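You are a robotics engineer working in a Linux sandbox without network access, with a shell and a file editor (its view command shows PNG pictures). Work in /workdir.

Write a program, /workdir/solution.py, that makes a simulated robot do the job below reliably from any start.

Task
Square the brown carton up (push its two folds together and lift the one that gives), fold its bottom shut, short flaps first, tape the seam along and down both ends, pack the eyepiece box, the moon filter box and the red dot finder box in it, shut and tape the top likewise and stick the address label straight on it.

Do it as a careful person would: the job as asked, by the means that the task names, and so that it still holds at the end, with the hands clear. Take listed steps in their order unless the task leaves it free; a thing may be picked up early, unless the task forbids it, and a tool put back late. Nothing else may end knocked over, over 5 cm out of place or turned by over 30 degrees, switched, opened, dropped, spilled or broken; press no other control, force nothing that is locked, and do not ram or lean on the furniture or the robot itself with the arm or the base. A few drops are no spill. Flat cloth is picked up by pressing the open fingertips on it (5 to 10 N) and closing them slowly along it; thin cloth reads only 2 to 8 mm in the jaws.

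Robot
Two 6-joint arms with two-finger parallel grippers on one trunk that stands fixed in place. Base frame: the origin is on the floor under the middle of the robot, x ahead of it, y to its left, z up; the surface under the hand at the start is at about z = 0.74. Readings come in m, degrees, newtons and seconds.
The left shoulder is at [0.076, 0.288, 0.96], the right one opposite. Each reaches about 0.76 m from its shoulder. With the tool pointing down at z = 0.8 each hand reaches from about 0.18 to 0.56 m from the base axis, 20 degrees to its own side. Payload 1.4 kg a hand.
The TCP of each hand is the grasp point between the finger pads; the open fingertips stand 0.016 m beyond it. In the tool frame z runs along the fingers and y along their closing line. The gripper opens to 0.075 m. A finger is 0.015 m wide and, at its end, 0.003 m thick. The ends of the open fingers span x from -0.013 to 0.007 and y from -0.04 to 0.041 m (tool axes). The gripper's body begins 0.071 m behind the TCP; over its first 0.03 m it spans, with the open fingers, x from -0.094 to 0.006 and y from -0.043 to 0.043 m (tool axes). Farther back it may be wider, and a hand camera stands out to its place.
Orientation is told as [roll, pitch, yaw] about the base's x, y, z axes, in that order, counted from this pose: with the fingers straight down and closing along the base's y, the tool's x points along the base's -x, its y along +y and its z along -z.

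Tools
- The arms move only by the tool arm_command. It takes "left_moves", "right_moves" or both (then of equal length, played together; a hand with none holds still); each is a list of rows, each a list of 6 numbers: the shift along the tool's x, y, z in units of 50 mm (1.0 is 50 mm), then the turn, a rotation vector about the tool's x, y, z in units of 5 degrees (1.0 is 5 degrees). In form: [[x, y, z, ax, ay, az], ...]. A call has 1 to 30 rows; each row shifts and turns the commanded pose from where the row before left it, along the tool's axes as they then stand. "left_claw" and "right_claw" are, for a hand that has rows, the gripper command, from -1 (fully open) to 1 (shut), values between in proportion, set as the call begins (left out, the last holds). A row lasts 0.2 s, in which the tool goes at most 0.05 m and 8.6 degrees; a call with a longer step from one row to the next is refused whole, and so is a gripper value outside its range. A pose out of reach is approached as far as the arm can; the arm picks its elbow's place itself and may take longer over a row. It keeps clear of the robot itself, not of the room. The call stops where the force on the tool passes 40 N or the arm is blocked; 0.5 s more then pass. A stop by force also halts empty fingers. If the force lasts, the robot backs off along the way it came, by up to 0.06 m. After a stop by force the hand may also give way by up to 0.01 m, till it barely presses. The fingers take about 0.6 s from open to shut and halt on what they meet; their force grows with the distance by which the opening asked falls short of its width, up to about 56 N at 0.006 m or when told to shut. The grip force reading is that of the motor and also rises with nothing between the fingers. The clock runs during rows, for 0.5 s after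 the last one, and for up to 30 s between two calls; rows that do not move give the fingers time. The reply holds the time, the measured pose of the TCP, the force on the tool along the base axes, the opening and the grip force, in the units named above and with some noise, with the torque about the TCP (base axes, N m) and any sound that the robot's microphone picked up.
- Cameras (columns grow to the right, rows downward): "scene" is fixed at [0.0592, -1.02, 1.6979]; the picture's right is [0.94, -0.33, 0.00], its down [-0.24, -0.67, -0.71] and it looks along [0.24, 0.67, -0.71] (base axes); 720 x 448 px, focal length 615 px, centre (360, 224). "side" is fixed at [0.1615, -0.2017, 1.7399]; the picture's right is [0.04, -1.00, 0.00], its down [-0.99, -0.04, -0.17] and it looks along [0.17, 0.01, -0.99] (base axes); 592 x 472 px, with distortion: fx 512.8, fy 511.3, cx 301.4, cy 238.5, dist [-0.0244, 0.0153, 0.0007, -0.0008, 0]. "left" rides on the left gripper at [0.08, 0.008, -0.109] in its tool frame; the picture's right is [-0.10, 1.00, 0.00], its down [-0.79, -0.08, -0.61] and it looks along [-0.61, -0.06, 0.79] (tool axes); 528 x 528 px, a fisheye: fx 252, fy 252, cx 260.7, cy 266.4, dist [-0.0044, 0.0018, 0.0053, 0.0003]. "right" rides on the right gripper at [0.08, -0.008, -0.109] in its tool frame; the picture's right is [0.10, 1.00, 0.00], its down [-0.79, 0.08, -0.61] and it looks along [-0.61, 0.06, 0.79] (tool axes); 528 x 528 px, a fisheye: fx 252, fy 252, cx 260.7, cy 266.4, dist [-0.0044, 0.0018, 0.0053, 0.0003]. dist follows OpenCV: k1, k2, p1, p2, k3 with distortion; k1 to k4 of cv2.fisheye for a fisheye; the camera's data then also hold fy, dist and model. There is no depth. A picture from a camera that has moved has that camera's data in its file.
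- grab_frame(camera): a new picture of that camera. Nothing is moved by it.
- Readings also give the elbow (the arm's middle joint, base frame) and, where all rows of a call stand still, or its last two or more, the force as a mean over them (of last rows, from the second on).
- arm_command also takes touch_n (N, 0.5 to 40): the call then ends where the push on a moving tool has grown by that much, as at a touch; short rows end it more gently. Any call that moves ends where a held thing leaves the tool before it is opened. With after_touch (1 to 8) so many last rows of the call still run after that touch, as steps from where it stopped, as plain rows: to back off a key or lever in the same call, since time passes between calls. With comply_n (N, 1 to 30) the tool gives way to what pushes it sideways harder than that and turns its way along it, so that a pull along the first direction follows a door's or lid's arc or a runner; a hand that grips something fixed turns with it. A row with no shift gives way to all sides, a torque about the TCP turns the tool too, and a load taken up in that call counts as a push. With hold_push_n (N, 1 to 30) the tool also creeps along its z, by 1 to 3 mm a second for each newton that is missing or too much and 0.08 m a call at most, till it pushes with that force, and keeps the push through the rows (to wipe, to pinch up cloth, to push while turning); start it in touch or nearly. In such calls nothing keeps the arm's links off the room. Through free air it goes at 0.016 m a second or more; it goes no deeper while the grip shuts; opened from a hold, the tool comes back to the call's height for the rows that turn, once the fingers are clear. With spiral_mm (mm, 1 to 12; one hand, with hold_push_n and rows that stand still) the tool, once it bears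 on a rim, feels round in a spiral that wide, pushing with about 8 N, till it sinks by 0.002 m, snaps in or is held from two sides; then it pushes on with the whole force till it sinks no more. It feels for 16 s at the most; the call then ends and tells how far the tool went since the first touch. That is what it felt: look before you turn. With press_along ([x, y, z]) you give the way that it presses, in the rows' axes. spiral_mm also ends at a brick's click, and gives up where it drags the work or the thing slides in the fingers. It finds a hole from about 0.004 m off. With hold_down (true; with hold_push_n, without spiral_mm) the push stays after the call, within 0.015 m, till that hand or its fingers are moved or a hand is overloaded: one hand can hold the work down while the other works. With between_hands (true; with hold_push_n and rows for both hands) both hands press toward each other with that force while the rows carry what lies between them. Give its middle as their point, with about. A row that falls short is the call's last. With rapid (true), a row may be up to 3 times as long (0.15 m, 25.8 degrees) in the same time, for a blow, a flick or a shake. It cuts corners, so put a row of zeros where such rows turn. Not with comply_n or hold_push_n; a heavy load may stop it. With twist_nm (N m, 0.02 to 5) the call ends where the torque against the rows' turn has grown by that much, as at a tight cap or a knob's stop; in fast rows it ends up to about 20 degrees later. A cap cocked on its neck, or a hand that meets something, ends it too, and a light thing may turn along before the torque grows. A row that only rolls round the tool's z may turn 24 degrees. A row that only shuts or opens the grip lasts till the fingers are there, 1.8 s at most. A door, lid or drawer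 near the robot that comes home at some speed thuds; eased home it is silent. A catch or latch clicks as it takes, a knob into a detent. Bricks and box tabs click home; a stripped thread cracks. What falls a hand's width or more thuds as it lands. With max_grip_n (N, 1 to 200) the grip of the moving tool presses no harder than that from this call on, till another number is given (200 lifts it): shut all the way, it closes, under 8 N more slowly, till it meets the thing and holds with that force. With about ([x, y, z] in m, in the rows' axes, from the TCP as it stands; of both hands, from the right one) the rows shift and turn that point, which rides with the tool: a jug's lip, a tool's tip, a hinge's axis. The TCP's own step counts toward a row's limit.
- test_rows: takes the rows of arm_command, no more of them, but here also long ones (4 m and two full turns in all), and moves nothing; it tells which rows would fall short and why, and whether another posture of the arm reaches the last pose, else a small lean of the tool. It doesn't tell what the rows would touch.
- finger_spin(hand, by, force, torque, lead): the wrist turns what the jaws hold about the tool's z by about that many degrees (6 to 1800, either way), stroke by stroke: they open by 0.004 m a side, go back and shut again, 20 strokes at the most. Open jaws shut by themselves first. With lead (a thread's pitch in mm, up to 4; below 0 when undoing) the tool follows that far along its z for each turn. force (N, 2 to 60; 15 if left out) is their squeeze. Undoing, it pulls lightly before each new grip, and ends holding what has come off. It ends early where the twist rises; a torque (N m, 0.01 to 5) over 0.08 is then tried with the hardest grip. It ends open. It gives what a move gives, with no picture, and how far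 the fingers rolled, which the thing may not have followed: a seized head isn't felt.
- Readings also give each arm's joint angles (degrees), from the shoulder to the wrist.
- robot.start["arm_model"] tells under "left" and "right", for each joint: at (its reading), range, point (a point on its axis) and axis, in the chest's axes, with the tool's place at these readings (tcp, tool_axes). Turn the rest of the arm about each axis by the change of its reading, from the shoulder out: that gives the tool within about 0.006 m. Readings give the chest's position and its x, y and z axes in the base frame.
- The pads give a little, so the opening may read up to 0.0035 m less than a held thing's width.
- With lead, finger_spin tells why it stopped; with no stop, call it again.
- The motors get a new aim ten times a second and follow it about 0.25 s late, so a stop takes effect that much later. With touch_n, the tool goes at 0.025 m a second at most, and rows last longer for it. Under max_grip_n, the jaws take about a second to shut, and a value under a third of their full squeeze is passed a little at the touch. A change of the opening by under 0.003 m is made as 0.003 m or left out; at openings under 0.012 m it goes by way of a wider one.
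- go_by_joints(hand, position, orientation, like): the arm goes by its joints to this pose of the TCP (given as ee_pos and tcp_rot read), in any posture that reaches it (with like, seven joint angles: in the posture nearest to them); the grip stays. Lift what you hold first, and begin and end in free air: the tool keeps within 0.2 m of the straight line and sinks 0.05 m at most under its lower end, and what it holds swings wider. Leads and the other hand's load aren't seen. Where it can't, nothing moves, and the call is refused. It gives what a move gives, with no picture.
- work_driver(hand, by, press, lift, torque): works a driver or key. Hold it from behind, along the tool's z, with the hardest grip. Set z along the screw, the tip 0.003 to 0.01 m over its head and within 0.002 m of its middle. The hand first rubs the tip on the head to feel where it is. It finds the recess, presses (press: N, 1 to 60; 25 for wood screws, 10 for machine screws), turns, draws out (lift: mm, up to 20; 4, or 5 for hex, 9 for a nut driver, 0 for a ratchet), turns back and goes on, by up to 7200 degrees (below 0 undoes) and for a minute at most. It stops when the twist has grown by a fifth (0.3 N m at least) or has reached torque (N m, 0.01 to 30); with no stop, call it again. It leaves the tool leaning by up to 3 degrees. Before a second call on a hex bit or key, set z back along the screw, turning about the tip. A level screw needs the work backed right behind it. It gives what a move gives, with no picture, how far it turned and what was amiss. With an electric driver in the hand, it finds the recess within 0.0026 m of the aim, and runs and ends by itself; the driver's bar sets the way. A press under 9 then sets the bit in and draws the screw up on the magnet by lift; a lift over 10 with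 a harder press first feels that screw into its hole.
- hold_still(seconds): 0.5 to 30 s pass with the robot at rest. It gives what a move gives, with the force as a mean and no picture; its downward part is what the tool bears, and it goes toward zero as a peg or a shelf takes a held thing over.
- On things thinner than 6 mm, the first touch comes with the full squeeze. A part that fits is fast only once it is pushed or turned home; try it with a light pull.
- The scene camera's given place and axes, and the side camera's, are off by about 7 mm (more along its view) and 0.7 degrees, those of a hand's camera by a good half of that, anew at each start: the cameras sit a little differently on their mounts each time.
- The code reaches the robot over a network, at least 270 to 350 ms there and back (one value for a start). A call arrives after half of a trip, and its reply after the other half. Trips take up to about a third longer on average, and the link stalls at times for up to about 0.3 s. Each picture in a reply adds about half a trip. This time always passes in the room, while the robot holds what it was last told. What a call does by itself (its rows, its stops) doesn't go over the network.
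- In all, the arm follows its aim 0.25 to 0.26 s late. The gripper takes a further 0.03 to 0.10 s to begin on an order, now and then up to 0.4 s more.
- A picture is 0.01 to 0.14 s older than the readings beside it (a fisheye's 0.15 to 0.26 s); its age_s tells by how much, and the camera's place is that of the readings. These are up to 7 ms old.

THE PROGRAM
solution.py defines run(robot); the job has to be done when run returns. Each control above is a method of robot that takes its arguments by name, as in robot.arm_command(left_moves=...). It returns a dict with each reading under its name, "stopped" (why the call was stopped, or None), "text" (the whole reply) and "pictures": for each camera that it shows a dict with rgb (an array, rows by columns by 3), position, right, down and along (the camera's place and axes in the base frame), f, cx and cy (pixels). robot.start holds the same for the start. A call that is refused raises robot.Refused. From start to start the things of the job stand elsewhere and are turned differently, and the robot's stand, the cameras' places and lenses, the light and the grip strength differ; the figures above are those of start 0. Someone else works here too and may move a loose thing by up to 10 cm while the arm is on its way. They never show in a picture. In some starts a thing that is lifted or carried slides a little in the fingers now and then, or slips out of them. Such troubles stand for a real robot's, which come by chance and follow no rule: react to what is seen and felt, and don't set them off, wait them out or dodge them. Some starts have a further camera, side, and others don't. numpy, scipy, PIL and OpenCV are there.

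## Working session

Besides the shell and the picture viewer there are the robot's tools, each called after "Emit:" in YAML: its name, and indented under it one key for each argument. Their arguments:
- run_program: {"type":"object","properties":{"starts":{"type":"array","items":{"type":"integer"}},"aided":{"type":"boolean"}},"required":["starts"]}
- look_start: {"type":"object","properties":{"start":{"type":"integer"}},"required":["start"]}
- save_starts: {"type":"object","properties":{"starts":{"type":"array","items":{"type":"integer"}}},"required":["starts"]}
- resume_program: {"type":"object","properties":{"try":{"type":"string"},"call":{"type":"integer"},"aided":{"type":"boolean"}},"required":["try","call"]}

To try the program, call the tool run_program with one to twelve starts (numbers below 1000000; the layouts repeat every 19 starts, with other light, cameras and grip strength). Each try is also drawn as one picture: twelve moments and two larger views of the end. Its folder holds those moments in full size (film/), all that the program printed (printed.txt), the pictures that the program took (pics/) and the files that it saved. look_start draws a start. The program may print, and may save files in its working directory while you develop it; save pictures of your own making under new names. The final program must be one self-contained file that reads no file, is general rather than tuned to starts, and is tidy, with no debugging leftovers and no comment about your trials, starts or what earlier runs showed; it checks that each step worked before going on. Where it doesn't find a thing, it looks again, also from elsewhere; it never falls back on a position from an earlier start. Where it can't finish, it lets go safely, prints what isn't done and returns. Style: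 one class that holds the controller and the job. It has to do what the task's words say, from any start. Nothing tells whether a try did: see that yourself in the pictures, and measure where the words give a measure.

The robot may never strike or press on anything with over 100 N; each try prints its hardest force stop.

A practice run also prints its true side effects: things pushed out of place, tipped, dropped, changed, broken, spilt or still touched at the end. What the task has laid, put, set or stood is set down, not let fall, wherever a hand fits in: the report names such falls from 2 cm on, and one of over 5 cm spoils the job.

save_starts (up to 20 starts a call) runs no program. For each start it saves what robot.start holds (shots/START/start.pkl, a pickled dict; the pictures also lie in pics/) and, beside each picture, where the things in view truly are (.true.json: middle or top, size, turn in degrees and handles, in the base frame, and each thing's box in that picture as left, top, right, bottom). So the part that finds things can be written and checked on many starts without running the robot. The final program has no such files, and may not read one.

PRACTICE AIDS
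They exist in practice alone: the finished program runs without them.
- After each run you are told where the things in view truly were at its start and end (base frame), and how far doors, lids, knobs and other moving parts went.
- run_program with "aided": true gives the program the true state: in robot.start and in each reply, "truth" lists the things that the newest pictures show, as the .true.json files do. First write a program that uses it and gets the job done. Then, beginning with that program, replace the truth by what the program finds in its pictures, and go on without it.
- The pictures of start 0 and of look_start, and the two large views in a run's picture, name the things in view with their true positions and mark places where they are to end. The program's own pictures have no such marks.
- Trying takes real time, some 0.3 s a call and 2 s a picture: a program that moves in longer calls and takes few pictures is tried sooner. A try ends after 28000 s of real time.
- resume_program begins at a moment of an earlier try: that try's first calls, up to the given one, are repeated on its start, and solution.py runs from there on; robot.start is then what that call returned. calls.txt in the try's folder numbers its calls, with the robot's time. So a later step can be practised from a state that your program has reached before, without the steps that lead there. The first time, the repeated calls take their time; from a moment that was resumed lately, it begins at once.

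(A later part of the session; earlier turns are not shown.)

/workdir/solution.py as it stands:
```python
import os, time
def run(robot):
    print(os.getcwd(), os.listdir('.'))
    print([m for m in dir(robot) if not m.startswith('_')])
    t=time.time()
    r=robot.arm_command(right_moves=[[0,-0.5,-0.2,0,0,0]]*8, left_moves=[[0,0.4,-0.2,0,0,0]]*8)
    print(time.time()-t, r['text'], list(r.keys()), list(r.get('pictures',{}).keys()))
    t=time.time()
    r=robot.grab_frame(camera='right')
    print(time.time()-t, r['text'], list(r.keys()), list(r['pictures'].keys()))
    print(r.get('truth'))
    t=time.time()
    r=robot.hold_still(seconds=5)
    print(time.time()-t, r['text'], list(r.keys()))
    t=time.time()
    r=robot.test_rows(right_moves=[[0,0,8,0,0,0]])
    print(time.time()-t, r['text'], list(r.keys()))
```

View /workdir/runs/002_start4/film.png

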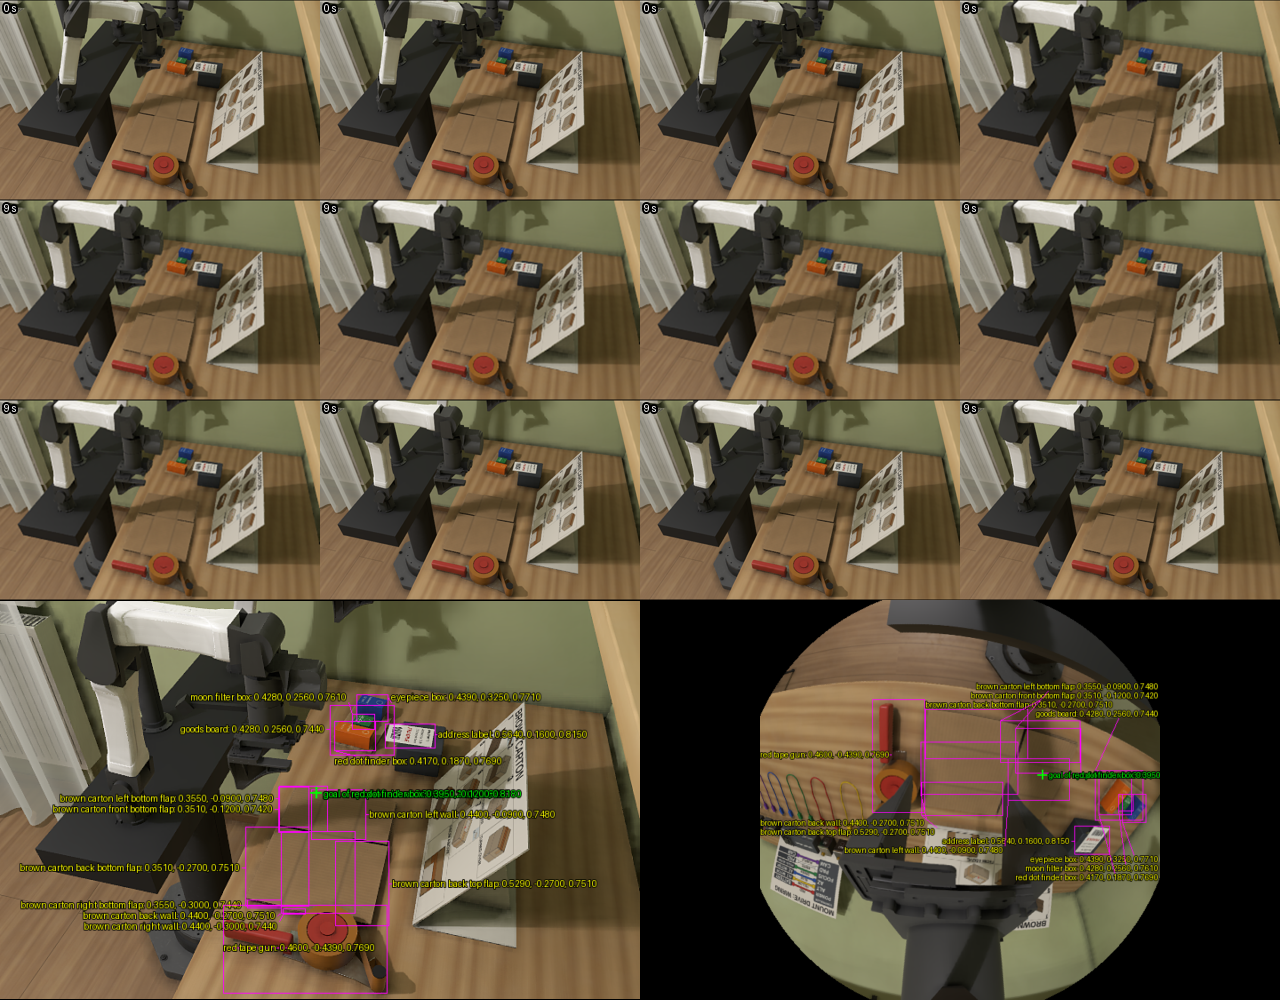

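```bash
mkdir -p /workdir/dev; cd /workdir
cat > dev/geo.py <<'E'
import numpy as np, cv2
from scipy.spatial.transform import Rotation as Rot
R0=np.diag([-1.,1.,-1.])
def V(*a): return np.array(a,float)
def unit(v): v=np.asarray(v,float); return v/np.linalg.norm(v)
def rot(axis,deg): return Rot.from_rotvec(unit(axis)*np.radians(deg)).as_matrix()
X,Y,Z=np.eye(3)
def rpy2R(r): return Rot.from_euler('xyz',r,degrees=True).as_matrix()@R0
def R2rpy(R): return Rot.from_matrix(R@R0).as_euler('xyz',degrees=True)
def frame(z,y=None,x=None):
    z=unit(z)
    if y is not None:
        y=unit(y-np.dot(y,z)*z); x=np.cross(y,z)
    else:
        x=unit(x-np.dot(x,z)*z); y=np.cross(z,x)
    return np.column_stack([x,y,z])
def rv(R): return Rot.from_matrix(R).as_rotvec()
def ang(Ra,Rb): return np.degrees(np.linalg.norm(rv(Ra.T@Rb)))
LIM=np.array([[-148,173],[-88,118],[2,175],[-88,88],[2,178],[-118,118]],float)
def ik(side,p,R,detail=False):
    """analytic joints (deg) or None"""
    s=1 if side=='left' else -1
    w=p-0.1663*R[:,2]-0.0440*R[:,0]
    d=w-V(0.06,0.3*s,0.96)
    az=np.arctan2(d[1],d[0]); er=V(np.cos(az),np.sin(az),0); et=V(-np.sin(az),np.cos(az),0)
    z=R[:,2]
    pitch=np.arctan2(z@er,z[2])%(2*np.pi)
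    if pitch>np.radians(300): pitch-=2*np.pi
    u=er*np.sin(pitch)+Z*np.cos(pitch)
    side_=np.arcsin(np.clip(z@et,-1,1))
    j4=V(d@er-0.02-0.074*np.sin(pitch), d[2]-0.074*np.cos(pitch))
    a,b=0.264,0.2522; D=np.linalg.norm(j4)
    c=(D*D-a*a-b*b)/(2*a*b)
    if abs(c)>1: return None
    e=np.arccos(c)
    q2=np.arctan2(j4[0],j4[1])-np.arctan2(b*np.sin(e),a+b*np.cos(e))
    q3=e+np.radians(13.75); q4=pitch-q2-q3
    x0=-np.cross(et,u)*-1   # tool x at zero roll
    y0=np.cross(z,x0)
    roll=np.arctan2(R[:,0]@y0,R[:,0]@x0)
    q=np.degrees([-s*az,q2,q3,q4,np.pi/2+s*side_,-s*roll])
    if detail:
        sh=V(0.06,0.3*s,0.96)+0.02*er
        return q,dict(sh=sh,el=sh+a*(er*np.sin(q2)+Z*np.cos(q2)),j4=w-0.074*u,w=w)
    return q
def margin(side,p,R):
    q=ik(side,p,R)
    if q is None: return -99
    return float(np.min(np.minimum(q-LIM[:,0],LIM[:,1]-q)))
def fk(model,q7):
    p=np.array(model['tcp']);R=np.array(model['tool_axes']).T
    u,_,vt=np.linalg.svd(R);R=u@vt
    for i in range(6,-1,-1):
        a=np.array(model['axis'][i])
        if not a.any(): continue
        M=rot(a,q7[i]-model['at'][i]);c=np.array(model['point'][i]);p=c+M@(p-c);R=M@R
    return p+V(0,0,0.96),R
class Cam:
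    def __init__(s,d):
        s.pos=np.array(d['position'],float)
        R=np.column_stack([d['right'],d['down'],d['along']]).astype(float)
        u,_,vt=np.linalg.svd(R); s.R=u@vt
        s.fx=d['f']; s.fy=d.get('fy',d['f']); s.cx=d['cx']; s.cy=d['cy']
        s.model=d.get('model','pin'); s.dist=np.array(d.get('dist',[0]*5),float); s.rgb=d.get('rgb')
    def proj(s,P):
        c=(np.asarray(P,float)-s.pos)@s.R; k=s.dist
        if s.model=='fisheye':
            r=np.hypot(c[...,0],c[...,1])+1e-12; t=np.arctan2(r,c[...,2]); t2=t*t
            m=t*(1+t2*(k[0]+t2*(k[1]+t2*(k[2]+t2*k[3]))))/r; x=c[...,0]*m; y=c[...,1]*m
        else:
            zz=np.maximum(c[...,2],1e-3); a=c[...,0]/zz; b=c[...,1]/zz; r2=np.minimum(a*a+b*b,2)
            m=1+r2*(k[0]+r2*(k[1]+r2*k[4]))
            x=a*m+2*k[2]*a*b+k[3]*(r2+2*a*a); y=b*m+k[2]*(r2+2*b*b)+2*k[3]*a*b
        return np.stack([x*s.fx+s.cx,y*s.fy+s.cy],-1)
    def ray(s,uv):
        uv=np.asarray(uv,float); x=(uv[...,0]-s.cx)/s.fx; y=(uv[...,1]-s.cy)/s.fy; k=s.dist
        if s.model=='fisheye':
            td=np.hypot(x,y)+1e-12; t=td.copy()
            for _ in range(8):
                t2=t*t; t=td/(1+t2*(k[0]+t2*(k[1]+t2*(k[2]+t2*k[3]))))
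            c=np.stack([x/td*np.sin(t),y/td*np.sin(t),np.cos(t)],-1)
        else:
            a,b=x.copy(),y.copy()
            for _ in range(6):
                r2=a*a+b*b; m=1+r2*(k[0]+r2*(k[1]+r2*k[4]))
                a,b=(x-2*k[2]*a*b-k[3]*(r2+2*a*a))/m,(y-k[2]*(r2+2*b*b)-2*k[3]*a*b)/m
            c=np.stack([a,b,np.ones_like(a)],-1); c/=np.linalg.norm(c,axis=-1,keepdims=True)
        return c@s.R.T
    def hit(s,uv,z):
        d=s.ray(uv); return s.pos+d*((z-s.pos[2])/d[...,2])[...,None]
    def ortho(s,z,x0,x1,y0,y1,res):
        xs=np.arange(x1,x0,-res); ys=np.arange(y1,y0,-res)
        P=np.stack([*np.meshgrid(xs,ys,indexing='ij'),np.full((len(xs),len(ys)),z)],-1)
        uv=s.proj(P).astype(np.float32)
        return cv2.remap(s.rgb,uv[...,0],uv[...,1],cv2.INTER_CUBIC)
def loadcam(path):
    import json
    d=json.load(open(path.replace('.png','.json'))); d['rgb']=cv2.imread(path)[...,::-1].copy(); return Cam(d)
E
cat > /tmp/t.py <<'E'
import sys; sys.path.insert(0,'/workdir/dev')
from geo import *
import pickle
np.set_printoptions(precision=3,suppress=True)
s=pickle.load(open('/workdir/shots/0/start.pkl','rb'))
rng=np.random.default_rng(0)
for side in('left','right'):
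    m=s['arm_model'][side]
    for k in range(3):
        q=np.array(m['at'])+rng.uniform(-25,25,7); q[2]=0
        p,R=fk(m,q); print(side,np.delete(q,2),ik(side,p,R))
ims=[]
for i in (0,1,4,7,11,12,14,15):
    s=pickle.load(open(f'/workdir/shots/{i}/start.pkl','rb'))
    im=Cam(s['pictures']['side']).ortho(0.74,0.05,0.85,-0.7,0.5,0.002).copy()
    for x in np.arange(0.1,0.85,0.1): cv2.line(im,(0,int((0.85-x)/0.002)),(600,int((0.85-x)/0.002)),(0,255,255),1); cv2.putText(im,f'{x:.1f}',(0,int((0.85-x)/0.002)),0,0.4,(255,255,255))
    for y in np.arange(-0.6,0.5,0.2): cv2.line(im,(int((0.5-y)/0.002),0),(int((0.5-y)/0.002),400),(0,255,255),1); cv2.putText(im,f'{y:.1f}',(int((0.5-y)/0.002),395),0,0.4,(255,255,255))
    cv2.putText(im,str(i),(10,20),0,0.7,(255,0,0),2); ims.append(im[:400,:600])
cv2.imwrite('/workdir/v/a.png',np.vstack([np.hstack(ims[j:j+2]) for j in (0,2,4,6)])[...,::-1])
E
python3 /tmp/t.py
```

```text
left [ 41.898  11.079  58.346  90.034 110.118  40.132] [ 41.895  11.074  58.349  90.033 110.114  40.129]
left [ 46.525  24.771  98.313  49.507 107.35   11.479] [ 46.514  24.762  98.315  49.509 107.346  11.468]
left [46.533  6.373 84.593 64.356 85.614 11.216] [46.524  6.368 84.597 64.354 85.608 11.208]
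right [ -8.436  14.131 109.889  64.294 114.37   34.312] [ -8.449  14.143 109.862  64.304 114.375  34.299]
right [ 19.627  13.123  98.566  51.865 100.584  11.538] [ 19.616  13.132  98.54   51.88  100.585  11.528]
right [  0.862   4.892 125.822  63.     93.086   1.363] [  0.849   4.91  125.798  63.004  93.091   1.352]
```

View /workdir/v/a.png

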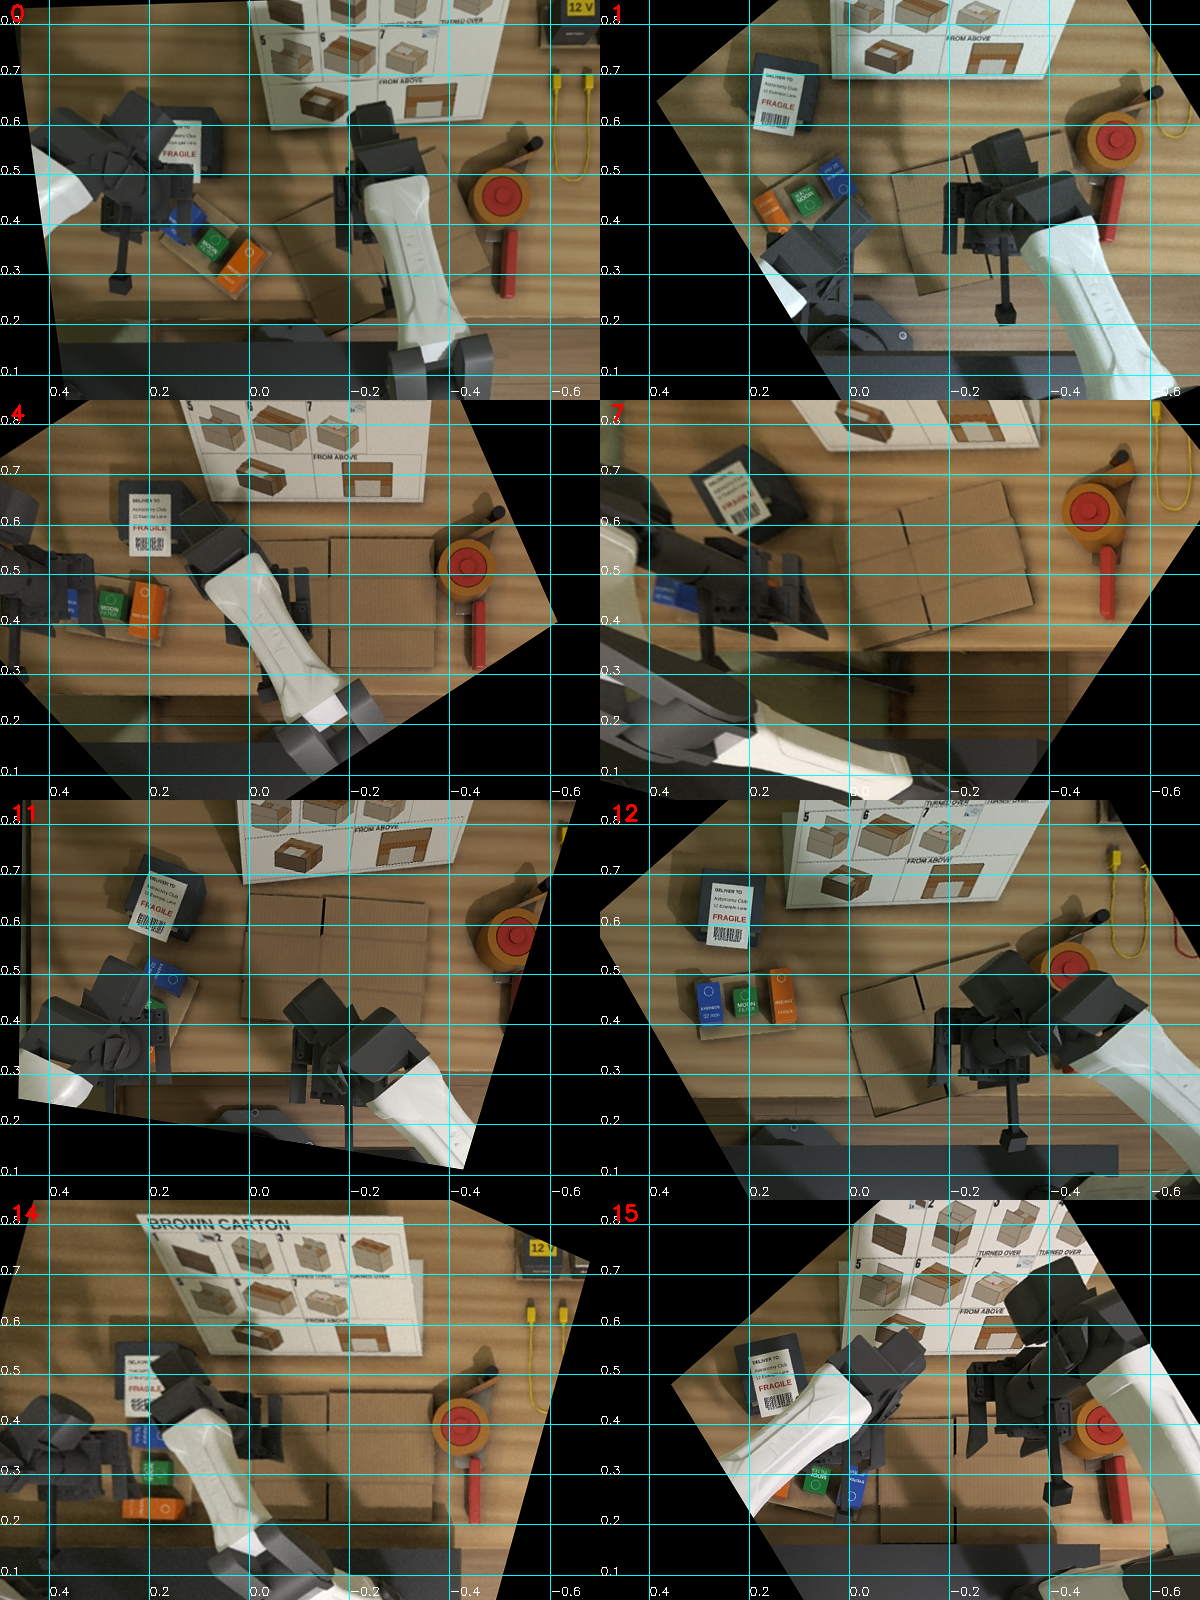

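```bash
cd /workdir; cat > dev/core.py <<'E'
import sys, os, pickle, json, time
sys.path.insert(0,'/workdir/dev')
from geo import *
np.set_printoptions(precision=3,suppress=True,linewidth=160)
L,Rt='left','right'
DOWN=R0.copy()
def down(yaw=0,pitch=0,roll=0): return rpy2R([roll,pitch,yaw])
class Core:
    def __init__(s,robot):
        s.robot=robot; s.n=0; s.T={}
        s.take(robot.start)
        s.cmd={h:s.pose(h) for h in (L,Rt)} if 'left_ee_pos' in robot.start else {}
        s.mem={}
        f='/workdir/dev/resume.txt'
        if robot.start.get('time',1)>0.01 and os.path.exists(f):
            tr,n=open(f).read().split(); 
            st=pickle.load(open(f'/workdir/runs/{tr}/state.pkl','rb'))[int(n)]
            s.cmd,s.mem,s.r,s.T=st; s.n=int(n); s.take(robot.start)
        s.states={}
    def take(s,r):
        if 'left_ee_pos' in r: s.r={k:v for k,v in r.items() if k!='pictures'}
        for t in r.get('truth',[]) or []: s.T[t['name'].replace('brown carton ','')]=t
    def call(s,name,**k):
        r=getattr(s.robot,name)(**k); s.n+=1; s.take(r); return r
    def mark(s,txt=''):
        s.states[s.n]=pickle.loads(pickle.dumps((s.cmd,s.mem,s.r,s.T)))
        pickle.dump(s.states,open('state.pkl','wb'))
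        print(f'== mark {s.n} t={s.r["time"]} {txt}')
    def pose(s,h): return np.array(s.r[h+'_ee_pos'],float),rpy2R(s.r[h+'_tcp_rot'])
    def force(s,h): return np.array(s.r.get(h+'_mean force',s.r[h+'_force']))
    def show(s,tag='',hs=(L,Rt)):
        o=f'[{s.n}] {tag}'
        for h in hs:
            p,R=s.pose(h); c=s.cmd[h]
            o+=f' | {h[0]} p{p} e{np.round((p-c[0])*1000,1)} r{np.round(np.degrees(rv(R@c[1].T)),1)} F{np.round(s.force(h),1)} w{s.r[h+"_grip_width"]}'
        if s.r.get('stopped'): o+=' STOP '+str(s.r['stopped'])
        print(o); s.notes()
    def notes(s):
        for l in s.r['text'].split('\n'):
            if not l.startswith(('time','left_','right_','chest','left joints allow','right joints allow')): print('     >',l[:250])
    def snap(s,cam,name=None):
        r=s.call('grab_frame',camera=cam); s.seen=[t['name'].replace('brown carton ','') for t in r.get('truth',[]) or []]
        return Cam(r['pictures'][cam])
    def angles(s):
        print('   truth:',{k.replace(' flap','').replace('bottom','B').replace('top','T'):s.T[k]['now'] for k in s.seen if 'now' in s.T[k]}, [(k,s.T[k]['centre'],s.T[k]['yaw'],s.T[k]['tilt']) for k in s.seen if k in('brown carton','red tape gun')])
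    def move(s,paths,v=0.15,w=40,claw=None,hold=0,**opt):
        """paths: {hand:[(p,R),...]} equal lengths"""
        hs=list(paths); cur={h:s.cmd[h] for h in hs}; seq={h:[] for h in hs}
        for i in range(len(paths[hs[0]])):
            n=1
            for h in hs:
                p,R=paths[h][i]; n=max(n,np.ceil(np.linalg.norm(p-cur[h][0])/(v*.2)-1e-6),np.ceil(ang(cur[h][1],R)/(w*.2)-1e-6))
            for h in hs:
                p,R=paths[h][i]; p0,Ra=cur[h]; d=rv(Ra.T@R)
                for k in range(1,int(n)+1): seq[h].append((p0+(p-p0)*k/n,Ra@Rot.from_rotvec(d*k/n).as_matrix()))
                cur[h]=(np.array(p,float),R)
        for h in hs: seq[h]+= [seq[h][-1]]*hold
        N=len(seq[hs[0]])
        for a in range(0,N,30):
            k=dict(opt)
            for h in hs:
                rows=[]; p0,Ra=s.cmd[h]
                for p,R in seq[h][a:a+30]:
                    rows.append([float(x) for x in np.r_[Ra.T@(p-p0)/0.05,np.degrees(rv(Ra.T@R))/5]]); p0,Ra=p,R
                k[h+'_moves']=rows; s.cmd[h]=(p0,Ra)
                if claw and h in claw and a==0: k[h+'_claw']=float(claw[h])
            r=s.call('arm_command',**k)
            if r['stopped']:
                for h in hs: s.cmd[h]=s.pose(h)
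                return False
        return True
    def to(s,h,p,R=None,**k):
        if 'claw' in k: k['claw']={h:k['claw']}
        return s.move({h:[(np.array(p,float),s.cmd[h][1] if R is None else R)]},**k)
    def by(s,h,d,**k): return s.to(h,s.cmd[h][0]+np.array(d),**k)
    def grip(s,h,c,hold=3,**k): return s.move({h:[s.cmd[h]]},claw={h:c},hold=hold,**k)
    def jgo(s,h,p,R):
        r=s.call('go_by_joints',hand=h,position=[float(x) for x in p],orientation=[float(x) for x in R2rpy(R)]); s.cmd[h]=(np.array(p,float),R); return r
E
cat > solution.py <<'E'
import sys; sys.path.insert(0,'/workdir/dev')
from core import *
def run(robot):
    s=Core(robot); s.show('start')
    s.to(Rt,[0.40,-0.30,0.90],down()); s.show('a',[Rt])
    for i in range(3): s.by(Rt,[0,0,0]); s.show('zero',[Rt])
    for d in ([0,0,.02],[0,0,-.02],[.03,0,0],[-.03,0,0],[0,.03,0],[0,-.03,0]):
        s.by(Rt,d); s.show(str(d),[Rt])
    s.snap(Rt)
    s.to(Rt,[0.48,-0.45,0.88],down(),claw=1); s.show('gun',[Rt]); s.snap(Rt)
    s.to(Rt,[0.60,-0.46,0.83],down(0,-15),claw=-1); s.show('gun2',[Rt]); s.snap(Rt)
    s.to(Rt,[0.58,-0.46,0.86],down(0,0)); s.show('gun3',[Rt]); s.snap(Rt)
    s.to(Rt,[0.58,-0.46,0.86],down(-80,0)); s.show('gun4',[Rt]); s.snap(Rt)
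    s.to(Rt,[0.40,-0.15,0.86],down(0,0)); s.show('mid',[Rt])
    s.to(L,[0.42,0.14,0.90],down(0,0)); s.show('lab',[L]); s.snap(L)
    s.to(L,[0.46,0.16,0.84],down(0,-45)); s.show('lab',[L]); s.snap(L)
    s.to(L,[0.42,0.02,0.88],frame(V(0,-1,-0.8),x=V(0,0,1)) if 0 else down(-90,-30)); s.show('look',[L]); s.snap(L)
    s.snap('scene'); s.snap('side')
    s.mark()
E
```

```text
(no output)
```

Emit:
run_program:
  starts: [4]
  aided: true

```text
start 4: the program ran to its end; ended at 33 s after 28 calls; force stops 0; side effects: none; picture: runs/003_start4/film.png
truly, at the start (base frame, m): brown carton middle [0.44, -0.12, 0.742], turned -90.0 degrees; eyepiece box middle [0.439, 0.325, 0.771], turned -99.0 degrees; brown carton inside top [0.395, -0.12, 0.818], turned -90.0 degrees; moon filter box middle [0.428, 0.256, 0.761], turned -99.0 degrees; red dot finder box middle [0.417, 0.187, 0.769], turned -99.0 degrees; address label middle [0.564, 0.16, 0.815], turned -90.0 degrees; brown carton left bottom flap middle [0.355, -0.09, 0.748], turned to 0.0 degrees (shut 90.0, open 0.0); brown carton front bottom flap middle [0.351, -0.12, 0.742], turned to 0.0 degrees (shut 90.0, open 0.0); goods board middle [0.428, 0.256, 0.744], turned -99.0 degrees; brown carton left wall middle [0.44, -0.09, 0.748], turned to 2.0 degrees (shut 90.0, open 0.0); brown carton back bottom flap middle [0.351, -0.27, 0.751], turned to 0.0 degrees (shut 90.0, open 0.0); brown carton right bottom flap middle [0.355, -0.3, 0.744], turned to -0.0 degrees (shut 90.0, open 0.0); brown carton back wall middle [0.44, -0.27, 0.751], turned to 178.0 degrees (shut 90.0, open 0.0); brown carton left top flap middle [0.525, -0.09, 0.748], turned to 0.0 degrees (shut 90.0,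 open 0.0); brown carton front top flap middle [0.529, -0.12, 0.742], turned to 0.0 degrees (shut 90.0, open 0.0); brown carton right wall middle [0.44, -0.3, 0.744], turned to 2.0 degrees (shut 90.0, open 0.0)
truly, at the end (base frame, m): brown carton middle [0.44, -0.12, 0.742], turned -90.0 degrees; eyepiece box middle [0.439, 0.325, 0.771], turned -99.0 degrees; brown carton inside top [0.395, -0.12, 0.818], turned -90.0 degrees; moon filter box middle [0.428, 0.256, 0.761], turned -99.0 degrees; red dot finder box middle [0.417, 0.187, 0.769], turned -99.0 degrees; address label middle [0.564, 0.16, 0.815], turned -90.0 degrees; brown carton left wall middle [0.44, -0.09, 0.748], turned to 2.0 degrees (shut 90.0, open 0.0); brown carton left bottom flap middle [0.355, -0.09, 0.748], turned to 0.0 degrees (shut 90.0, open 0.0); brown carton left top flap middle [0.525, -0.09, 0.748], turned to 0.0 degrees (shut 90.0, open 0.0); brown carton front bottom flap middle [0.351, -0.12, 0.742], turned to 0.0 degrees (shut 90.0, open 0.0); brown carton right bottom flap middle [0.355, -0.3, 0.744], turned to -0.0 degrees (shut 90.0, open 0.0); brown carton front top flap middle [0.529, -0.12, 0.742], turned to 0.0 degrees (shut 90.0, open 0.0); label feeder middle [0.59, 0.16, 0.777], turned -90.0 degrees; brown carton back bottom flap middle [0.351, -0.27, 0.751], turned to 0.0 degrees (shut 90.0, open 0.0); goods board middle [0.428, 0.256, 0.744], turned -99.0 degrees; red tape gun middle [0.46, -0.439, 0.769], turned 0.0 degrees
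truly, parts that move: brown carton left bottom flap turns from 90 (shut) to 0 (open) degrees: 0 at the start, 0 to 0 on the way, 0 at the end; brown carton front bottom flap turns from 90 (shut) to 0 (open) degrees: 0 at the start, 0 to 0 on the way, 0 at the end; brown carton left wall turns from 90 (shut) to 0 (open) degrees: 2 at the start, 2 to 2 on the way, 2 at the end; brown carton back bottom flap turns from 90 (shut) to 0 (open) degrees: 0 at the start, 0 to 0 on the way, 0 at the end; brown carton right bottom flap turns from 90 (shut) to 0 (open) degrees: -0 at the start, -0 to -0 on the way, -0 at the end; brown carton back wall turns from 90 (shut) to 0 (open) degrees: 178 at the start, 178 to 178 on the way, 178 at the end; brown carton left top flap turns from 90 (shut) to 0 (open) degrees: 0 at the start, 0 to 0 on the way, 0 at the end; brown carton front top flap turns from 90 (shut) to 0 (open) degrees: 0 at the start, 0 to 0 on the way, 0 at the end
[0. 0. 0.] F[0.  0.  0.1] w0.075
[1] a | r p[ 0.396 -0.299  0.901] e[-3.8  1.   1. ] r[-0.7  0.  -0.2] F[-3.8  0.3 -0.3] w0.075
[2] zero | r p[ 0.398 -0.299  0.901] e[-1.7  1.1  1.3] r[-0.7 -0.1 -0.2] F[-1.8 -0.  -0.3] w0.075
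[3] zero | r p[ 0.398 -0.299  0.901] e[-1.7  1.1  1.3] r[-0.7 -0.1 -0.2] F[-1.9  0.  -0.3] w0.075
[4] zero | r p[ 0.398 -0.299  0.901] e[-1.6  1.   1.3] r[-0.7 -0.1 -0.2] F[-1.5  0.2 -0.4] w0.075
[5] [0, 0, 0.02] | r p[ 0.398 -0.299  0.917] e[-1.6  1.2 -3.3] r[-0.7  0.5 -0.2] F[-1.4 -0.5 -1. ] w0.075
[6] [0, 0, -0.02] | r p[ 0.401 -0.299  0.905] e[0.7 1.2 4.6] r[-0.7 -0.5 -0.2] F[0.3 0.8 1. ] w0.075
[7] [0.03, 0, 0] | r p[ 0.428 -0.299  0.901] e[-2.   0.8  1.2] r[-0.7 -0.3 -0.2] F[-2.2  0.5  0. ] w0.075
[8] [-0.03, 0, 0] | r p[ 0.4   -0.3    0.896] e[-0.3  0.1 -3.8] r[-0.7  1.  -0.2] F[ 3.1 -0.4 -0.1] w0.075
[9] [0, 0.03, 0] | r p[ 0.398 -0.272  0.896] e[-1.7 -2.1 -4. ] r[-0.6  1.   0.3] F[ 0.7  0.  -0.6] w0.075
[10] [0, -0.03, 0] | r p[ 0.399 -0.299  0.896] e[-1.1  1.  -4.3] r[-0.6  1.  -0.2] F[-0.2  0.6 -0.8] w0.075
[12] gun | r p[ 0.482 -0.451  0.885] e[ 2.  -0.8  5.2] r[-0.6 -0.6 -0.3] F[ 2.  -0.5  0.7] w0.0
[14] gun2 | r p[ 0.549 -0.46   0.854] e[-51.   -0.3  23.6] r[-0.6  5.5  0.2] F[-2.   0.1  0.9] w0.075
     > right hand out of reach, approached as far as the arm can: row 4 (row 4: the arm can't take that pose from this posture; short by 0.026 m and 3.0 degrees)
[16] gun3 | r p[ 0.548 -0.46   0.854] e[-32.4   0.   -6.1] r[-0.5 -9.2  0.3] F[-0.1 -0.7  0.4] w0.075
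     > right hand out of reach, approached as far as the arm can: row 1 (row 1: the arm can't take that pose from this posture; short by 0.016 m and 7.0 degrees)
[18] gun4 | r p[ 0.547 -0.454  0.853] e[-32.8   5.7  -7.1] r[-5.6 -7.8 64.4] F[ 0.   0.  -0.2] w0.075
     > right hand out of reach, approached as far as the arm can: row 3 (row 3: the arm can't take that pose from this posture; short by 0.002 m and 8.0 degrees)
[20] mid | r p[ 0.22  -0.476  0.796] e[-180.3 -326.5  -63.8] r[-4.2 -7.7 57.4] F[ 0.8 -1.6 -0.4] w0.075
     > right hand out of reach, approached as far as the arm can: row 12 (row 12: the arm would meet the robot's body; short by 0.026 m and 6.0 degrees)
[21] lab | l p[0.42  0.142 0.902] e[0.1 2.  1.8] r[ 0.1 -0.3 -0.3] F[-2.7  1.  -0.7] w0.075
[23] lab | l p[0.461 0.16  0.835] e[ 1.4  0.  -4.6] r[-0.1  0.9  0.1] F[ 0.8 -1.4 -0.8] w0.075
[25] look | l p[0.421 0.023 0.883] e[0.8 3.4 3.5] r[ 0.2 -0.5  0.8] F[-2.3  0.4 -0.5] w0.075
== mark 28 t=31.3
```

```bash
cd /workdir; cat > tools/mont.py <<'E'
import sys, cv2, glob, numpy as np, os
# mont.py run cols height pattern...   -> v/m.png
run=glob.glob(f'/workdir/runs/{int(sys.argv[1]):03d}_*')[0]; cols=int(sys.argv[2]); H=int(sys.argv[3])
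fs=[]
for p in sys.argv[4:]: fs+= [f for f in sorted(glob.glob(f'{run}/pics/{p}.png')) if not os.path.basename(f).startswith('000') or p.startswith('000')]
ims=[]
for f in fs:
    im=cv2.imread(f); im=cv2.resize(im,(int(im.shape[1]*H/im.shape[0]),H),interpolation=cv2.INTER_AREA if H<im.shape[0] else cv2.INTER_CUBIC)
    cv2.putText(im,os.path.basename(f)[:-4],(5,18),0,0.6,(0,255,255),2); ims.append(im)
rows=[np.hstack(ims[i:i+cols]) for i in range(0,len(ims),cols)]; W=max(r.shape[1] for r in rows)
cv2.imwrite('/workdir/v/m.png',np.vstack([np.pad(r,((0,0),(0,W-r.shape[1]),(0,0))) for r in rows])); print(len(fs))
E
python3 tools/mont.py 3 3 528 '013*' '015*' '017*' '022*' '024*' '026*'
```

```text
4
```

View /workdir/v/m.png

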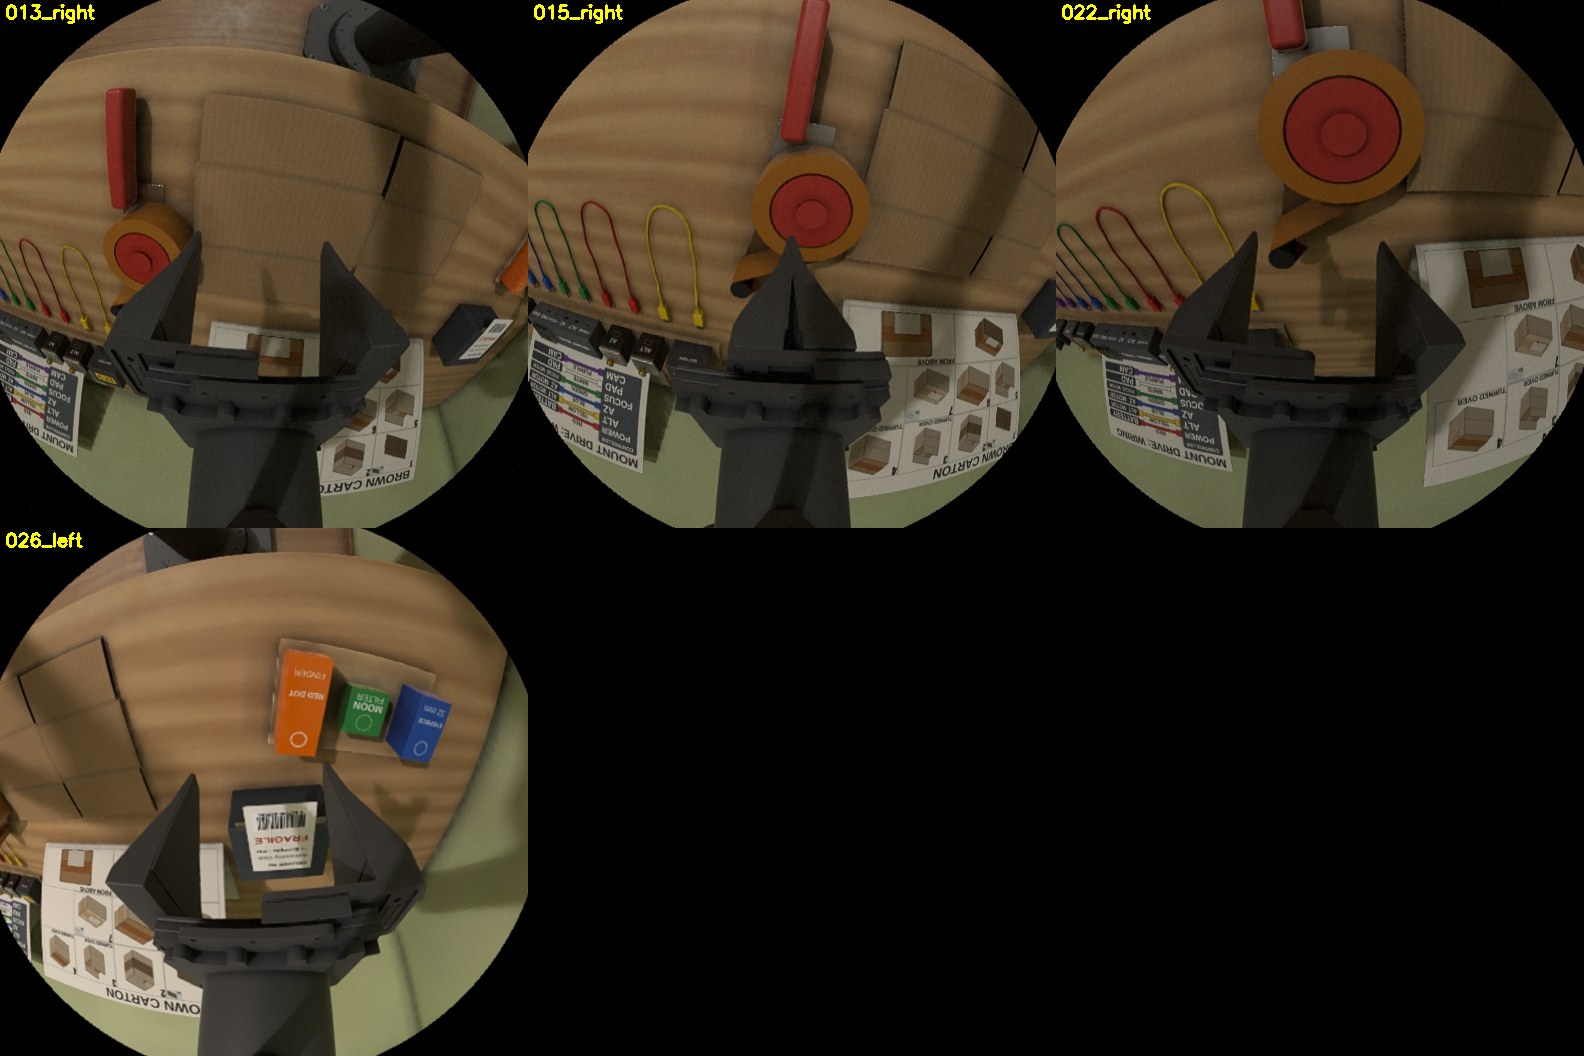

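```bash
cd /workdir; ls runs/003_start4/pics/*.png | xargs -n1 basename | tr '\n' ' '; python3 tools/mont.py 3 2 700 '019*' '028*' '030*' '031*'
```

```text
000_left.png 000_right.png 000_scene.png 000_side.png 013_right.png 015_right.png 018_right.png 020_right.png 022_right.png 026_left.png 028_left.png 031_left.png 032_scene.png 033_side.png 2
```

View /workdir/v/m.png

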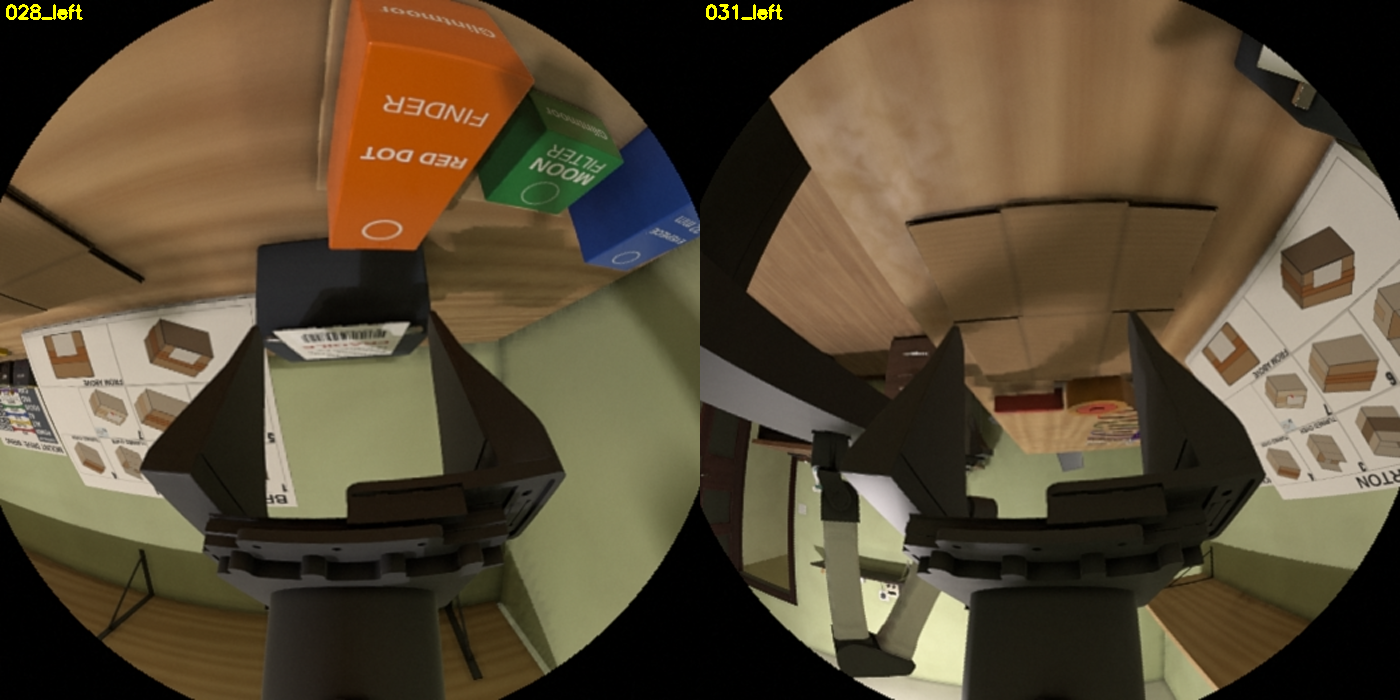

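```bash
cd /workdir; python3 - <<'E'
import re
t=open('dev/core.py').read()
t=t.replace("""        for t in r.get('truth',[]) or []: s.T[t['name'].replace('brown carton ','')]=t
""","""        for t in r.get('truth',[]) or []: s.T[t['name'].replace('brown carton ','')]=t
        s.seen=[t['name'].replace('brown carton ','') for t in r.get('truth',[]) or []]
""")
t=t.replace("""        r=s.call('grab_frame',camera=cam); s.seen=[t['name'].replace('brown carton ','') for t in r.get('truth',[]) or []]
        return Cam(r['pictures'][cam])""","""        r=s.call('grab_frame',camera=cam); d=r['pictures'][cam]; os.makedirs('my',exist_ok=True)
        f=f'my/{s.n:03d}_{cam}'+('_'+name if name else '')
        cv2.imwrite(f+'.png',d['rgb'][...,::-1])
        json.dump({**{k:(v.tolist() if hasattr(v,'tolist') else v) for k,v in d.items() if k!='rgb'},'truth':r.get('truth'),'r':{k:v for k,v in s.r.items() if k not in('text','truth')}},open(f+'.json','w'))
        return Cam(d)""")
t=t.replace("""        N=len(seq[hs[0]])
""","""        N=len(seq[hs[0]])
        for h in hs:
            m=[margin(h,*x) for x in seq[h]]
            if min(m)<0: i=int(np.argmin(m)); raise RuntimeError(f'unreachable {h} row {i}/{N} {seq[h][i][0]} {R2rpy(seq[h][i][1])} q={ik(h,*seq[h][i])}')
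""")
t=t.replace("""                return False
        return True""","""                return False
            if 'out of reach' in r['text']:
                s.notes()
                for h in hs: s.cmd[h]=s.pose(h)
                raise RuntimeError('out of reach')
        return True""")
open('dev/core.py','w').write(t)
t=open('tools/mont.py').read().replace("{run}/pics/","{run}/my/").replace("if not os.path.basename(f).startswith('000') or p.startswith('000')","")
open('tools/mont.py','w').write(t)
E
cat > tools/p.sh <<'E'
#!/bin/bash
# print the printed.txt of the newest (or given) run
if [ -n "$1" ]; then d=$(ls -d /workdir/runs/$(printf %03d $1)_*); else d=$(ls -d /workdir/runs/* | tail -1); fi
echo $d; cut -c1-330 $d/printed.txt
E
chmod +x tools/p.sh
cat > solution.py <<'E'
import sys; sys.path.insert(0,'/workdir/dev')
from core import *
def run(robot):
    s=Core(robot)
    t=s.T['brown carton']; c=V(*t['centre'][:2],0.74); yaw=t['yaw']
    ex=rot(Z,yaw)@X; ey=np.cross(Z,ex); Ry=rot(Z,yaw+90)
    A=c-0.105*ex; B=c+0.105*ex; C=c+0.255*ex
    def tipR(roll): return Ry@rot(X,roll)@DOWN
    def tcp(tip,R): return (tip-0.016*R[:,2],R)
    RL,RR=tipR(-15),tipR(25)
    s.move({L:[tcp(A-0.025*ex+0.06*Z,RL)],Rt:[tcp(C+0.025*ex+0.06*Z,RR)]},claw={L:1,Rt:1}); s.show('above')
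    s.move({L:[tcp(A-0.025*ex-0.004*Z,RL)],Rt:[tcp(C+0.025*ex-0.004*Z,RR)]},v=0.08); s.show('down')
    s.snap('scene'); s.snap(L); s.snap(Rt); s.angles(); s.mark()
    for d in (0.0,0.008,0.016):
        s.move({L:[tcp(A+d*ex-0.004*Z,RL)],Rt:[tcp(C-d*ex-0.002*Z,RR)]},v=0.03,hold=1); s.show(f'push {d}'); s.angles()
    for a in (5,10,20,30,45):
        P=B+0.15*(np.cos(np.radians(a))*ex+np.sin(np.radians(a))*Z)
        s.move({L:[tcp(A+0.014*ex-0.004*Z,RL)],Rt:[tcp(P-0.014*ex-0.002*Z,RR)]},v=0.04,hold=1); s.show(f'arc {a}'); s.angles()
    s.snap('scene'); s.angles(); s.mark()
E
```

```text
(no output)
```

Emit:
run_program:
  starts: [5]
  aided: true

```text
start 5: the program crashed; ended at 0 s after 0 calls; force stops 0; side effects: none; picture: runs/004_start5/film.png
truly, at the start (base frame, m): brown carton middle [0.406, -0.152, 0.742], turned -72.0 degrees; eyepiece box middle [0.453, 0.121, 0.771], turned 122.0 degrees; brown carton inside top [0.363, -0.166, 0.819], turned -72.0 degrees; moon filter box middle [0.416, 0.18, 0.761], turned 122.0 degrees; red dot finder box middle [0.379, 0.239, 0.769], turned 122.0 degrees; address label middle [0.59, 0.117, 0.815], turned -75.0 degrees; goods board middle [0.416, 0.18, 0.744], turned 122.0 degrees; brown carton left bottom flap middle [0.316, -0.15, 0.748], turned to 0.0 degrees (shut 90.0, open 0.0); brown carton front bottom flap middle [0.321, -0.179, 0.742], turned to -0.0 degrees (shut 90.0, open 0.0); brown carton left wall middle [0.396, -0.123, 0.748], turned to 2.0 degrees (shut 90.0, open 0.0); brown carton back bottom flap middle [0.368, -0.322, 0.751], turned to 0.0 degrees (shut 90.0, open 0.0); brown carton left top flap middle [0.477, -0.097, 0.748], turned to 0.0 degrees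 (shut 90.0, open 0.0); brown carton front top flap middle [0.49, -0.125, 0.742], turned to -0.0 degrees (shut 90.0, open 0.0); brown carton back wall middle [0.452, -0.295, 0.751], turned to 178.0 degrees (shut 90.0, open 0.0); brown carton right bottom flap middle [0.381, -0.349, 0.744], turned to -0.0 degrees (shut 90.0, open 0.0); label feeder middle [0.616, 0.123, 0.777], turned -75.0 degrees
truly, at the end (base frame, m): brown carton middle [0.406, -0.152, 0.742], turned -72.0 degrees; eyepiece box middle [0.453, 0.121, 0.771], turned 122.0 degrees; brown carton inside top [0.363, -0.166, 0.819], turned -72.0 degrees; moon filter box middle [0.416, 0.18, 0.761], turned 122.0 degrees; red dot finder box middle [0.379, 0.239, 0.769], turned 122.0 degrees; address label middle [0.59, 0.117, 0.815], turned -75.0 degrees; goods board middle [0.416, 0.18, 0.744], turned 122.0 degrees; brown carton left bottom flap middle [0.316, -0.15, 0.748], turned to 0.0 degrees (shut 90.0, open 0.0); brown carton front bottom flap middle [0.321, -0.179, 0.742], turned to -0.0 degrees (shut 90.0, open 0.0); brown carton left wall middle [0.396, -0.123, 0.748], turned to 2.0 degrees (shut 90.0, open 0.0); brown carton back bottom flap middle [0.368, -0.322, 0.751], turned to 0.0 degrees (shut 90.0, open 0.0); brown carton left top flap middle [0.477, -0.097, 0.748], turned to 0.0 degrees (shut 90.0, open 0.0); brown carton front top flap middle [0.49, -0.125, 0.742], turned to -0.0 degrees (shut 90.0, open 0.0); brown carton back wall middle [0.452, -0.295, 0.751], turned to 178.0 degrees (shut 90.0, open 0.0); brown carton right bottom flap middle [0.381, -0.349, 0.744], turned to -0.0 degrees (shut 90.0, open 0.0); label feeder middle [0.616, 0.123, 0.777], turned -75.0 degrees
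truly, parts that move: brown carton left bottom flap turns from 90 (shut) to 0 (open) degrees: 0 at the start, 0 to 0 on the way, 0 at the end; brown carton front bottom flap turns from 90 (shut) to 0 (open) degrees: -0 at the start, -0 to -0 on the way, -0 at the end; brown carton left wall turns from 90 (shut) to 0 (open) degrees: 2 at the start, 2 to 2 on the way, 2 at the end; brown carton back bottom flap turns from 90 (shut) to 0 (open) degrees: 0 at the start, 0 to 0 on the way, 0 at the end; brown carton left top flap turns from 90 (shut) to 0 (open) degrees: 0 at the start, 0 to 0 on the way, 0 at the end; brown carton front top flap turns from 90 (shut) to 0 (open) degrees: -0 at the start, -0 to -0 on the way, -0 at the end; brown carton back wall turns from 90 (shut) to 0 (open) degrees: 178 at the start, 178 to 178 on the way, 178 at the end; brown carton right bottom flap turns from 90 (shut) to 0 (open) degrees: -0 at the start, -0 to -0 on the way, -0 at the end
Traceback (most recent call last):
  File "solution.py", line 11, in run
    s.move({L:[tcp(A-0.025*ex+0.06*Z,RL)],Rt:[tcp(C+0.025*ex+0.06*Z,RR)]},claw={L:1,Rt:1}); s.show('above')
    ~~~~~~^^^^^^^^^^^^^^^^^^^^^^^^^^^^^^^^^^^^^^^^^^^^^^^^^^^^^^^^^^^^^^^^^^^^^^^^^^^^^^^^
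  File "/workdir/dev/core.py", line 65, in move
    if min(m)<0: i=int(np.argmin(m)); raise RuntimeError(f'unreachable {h} row {i}/{N} {seq[h][i][0]} {R2rpy(seq[h][i][1])} q={ik(h,*seq[h][i])}')
                                      ^^^^^^^^^^^^^^^^^^^^^^^^^^^^^^^^^^^^^^^^^^^^^^^^^^^^^^^^^^^^^^^^^^^^^^^^^^^^^^^^^^^^^^^^^^^^^^^^^^^^^^^^^^^^
RuntimeError: unreachable right row 13/14 [ 0.495 -0.425  0.815] [25.  0. 18.] q=None
```

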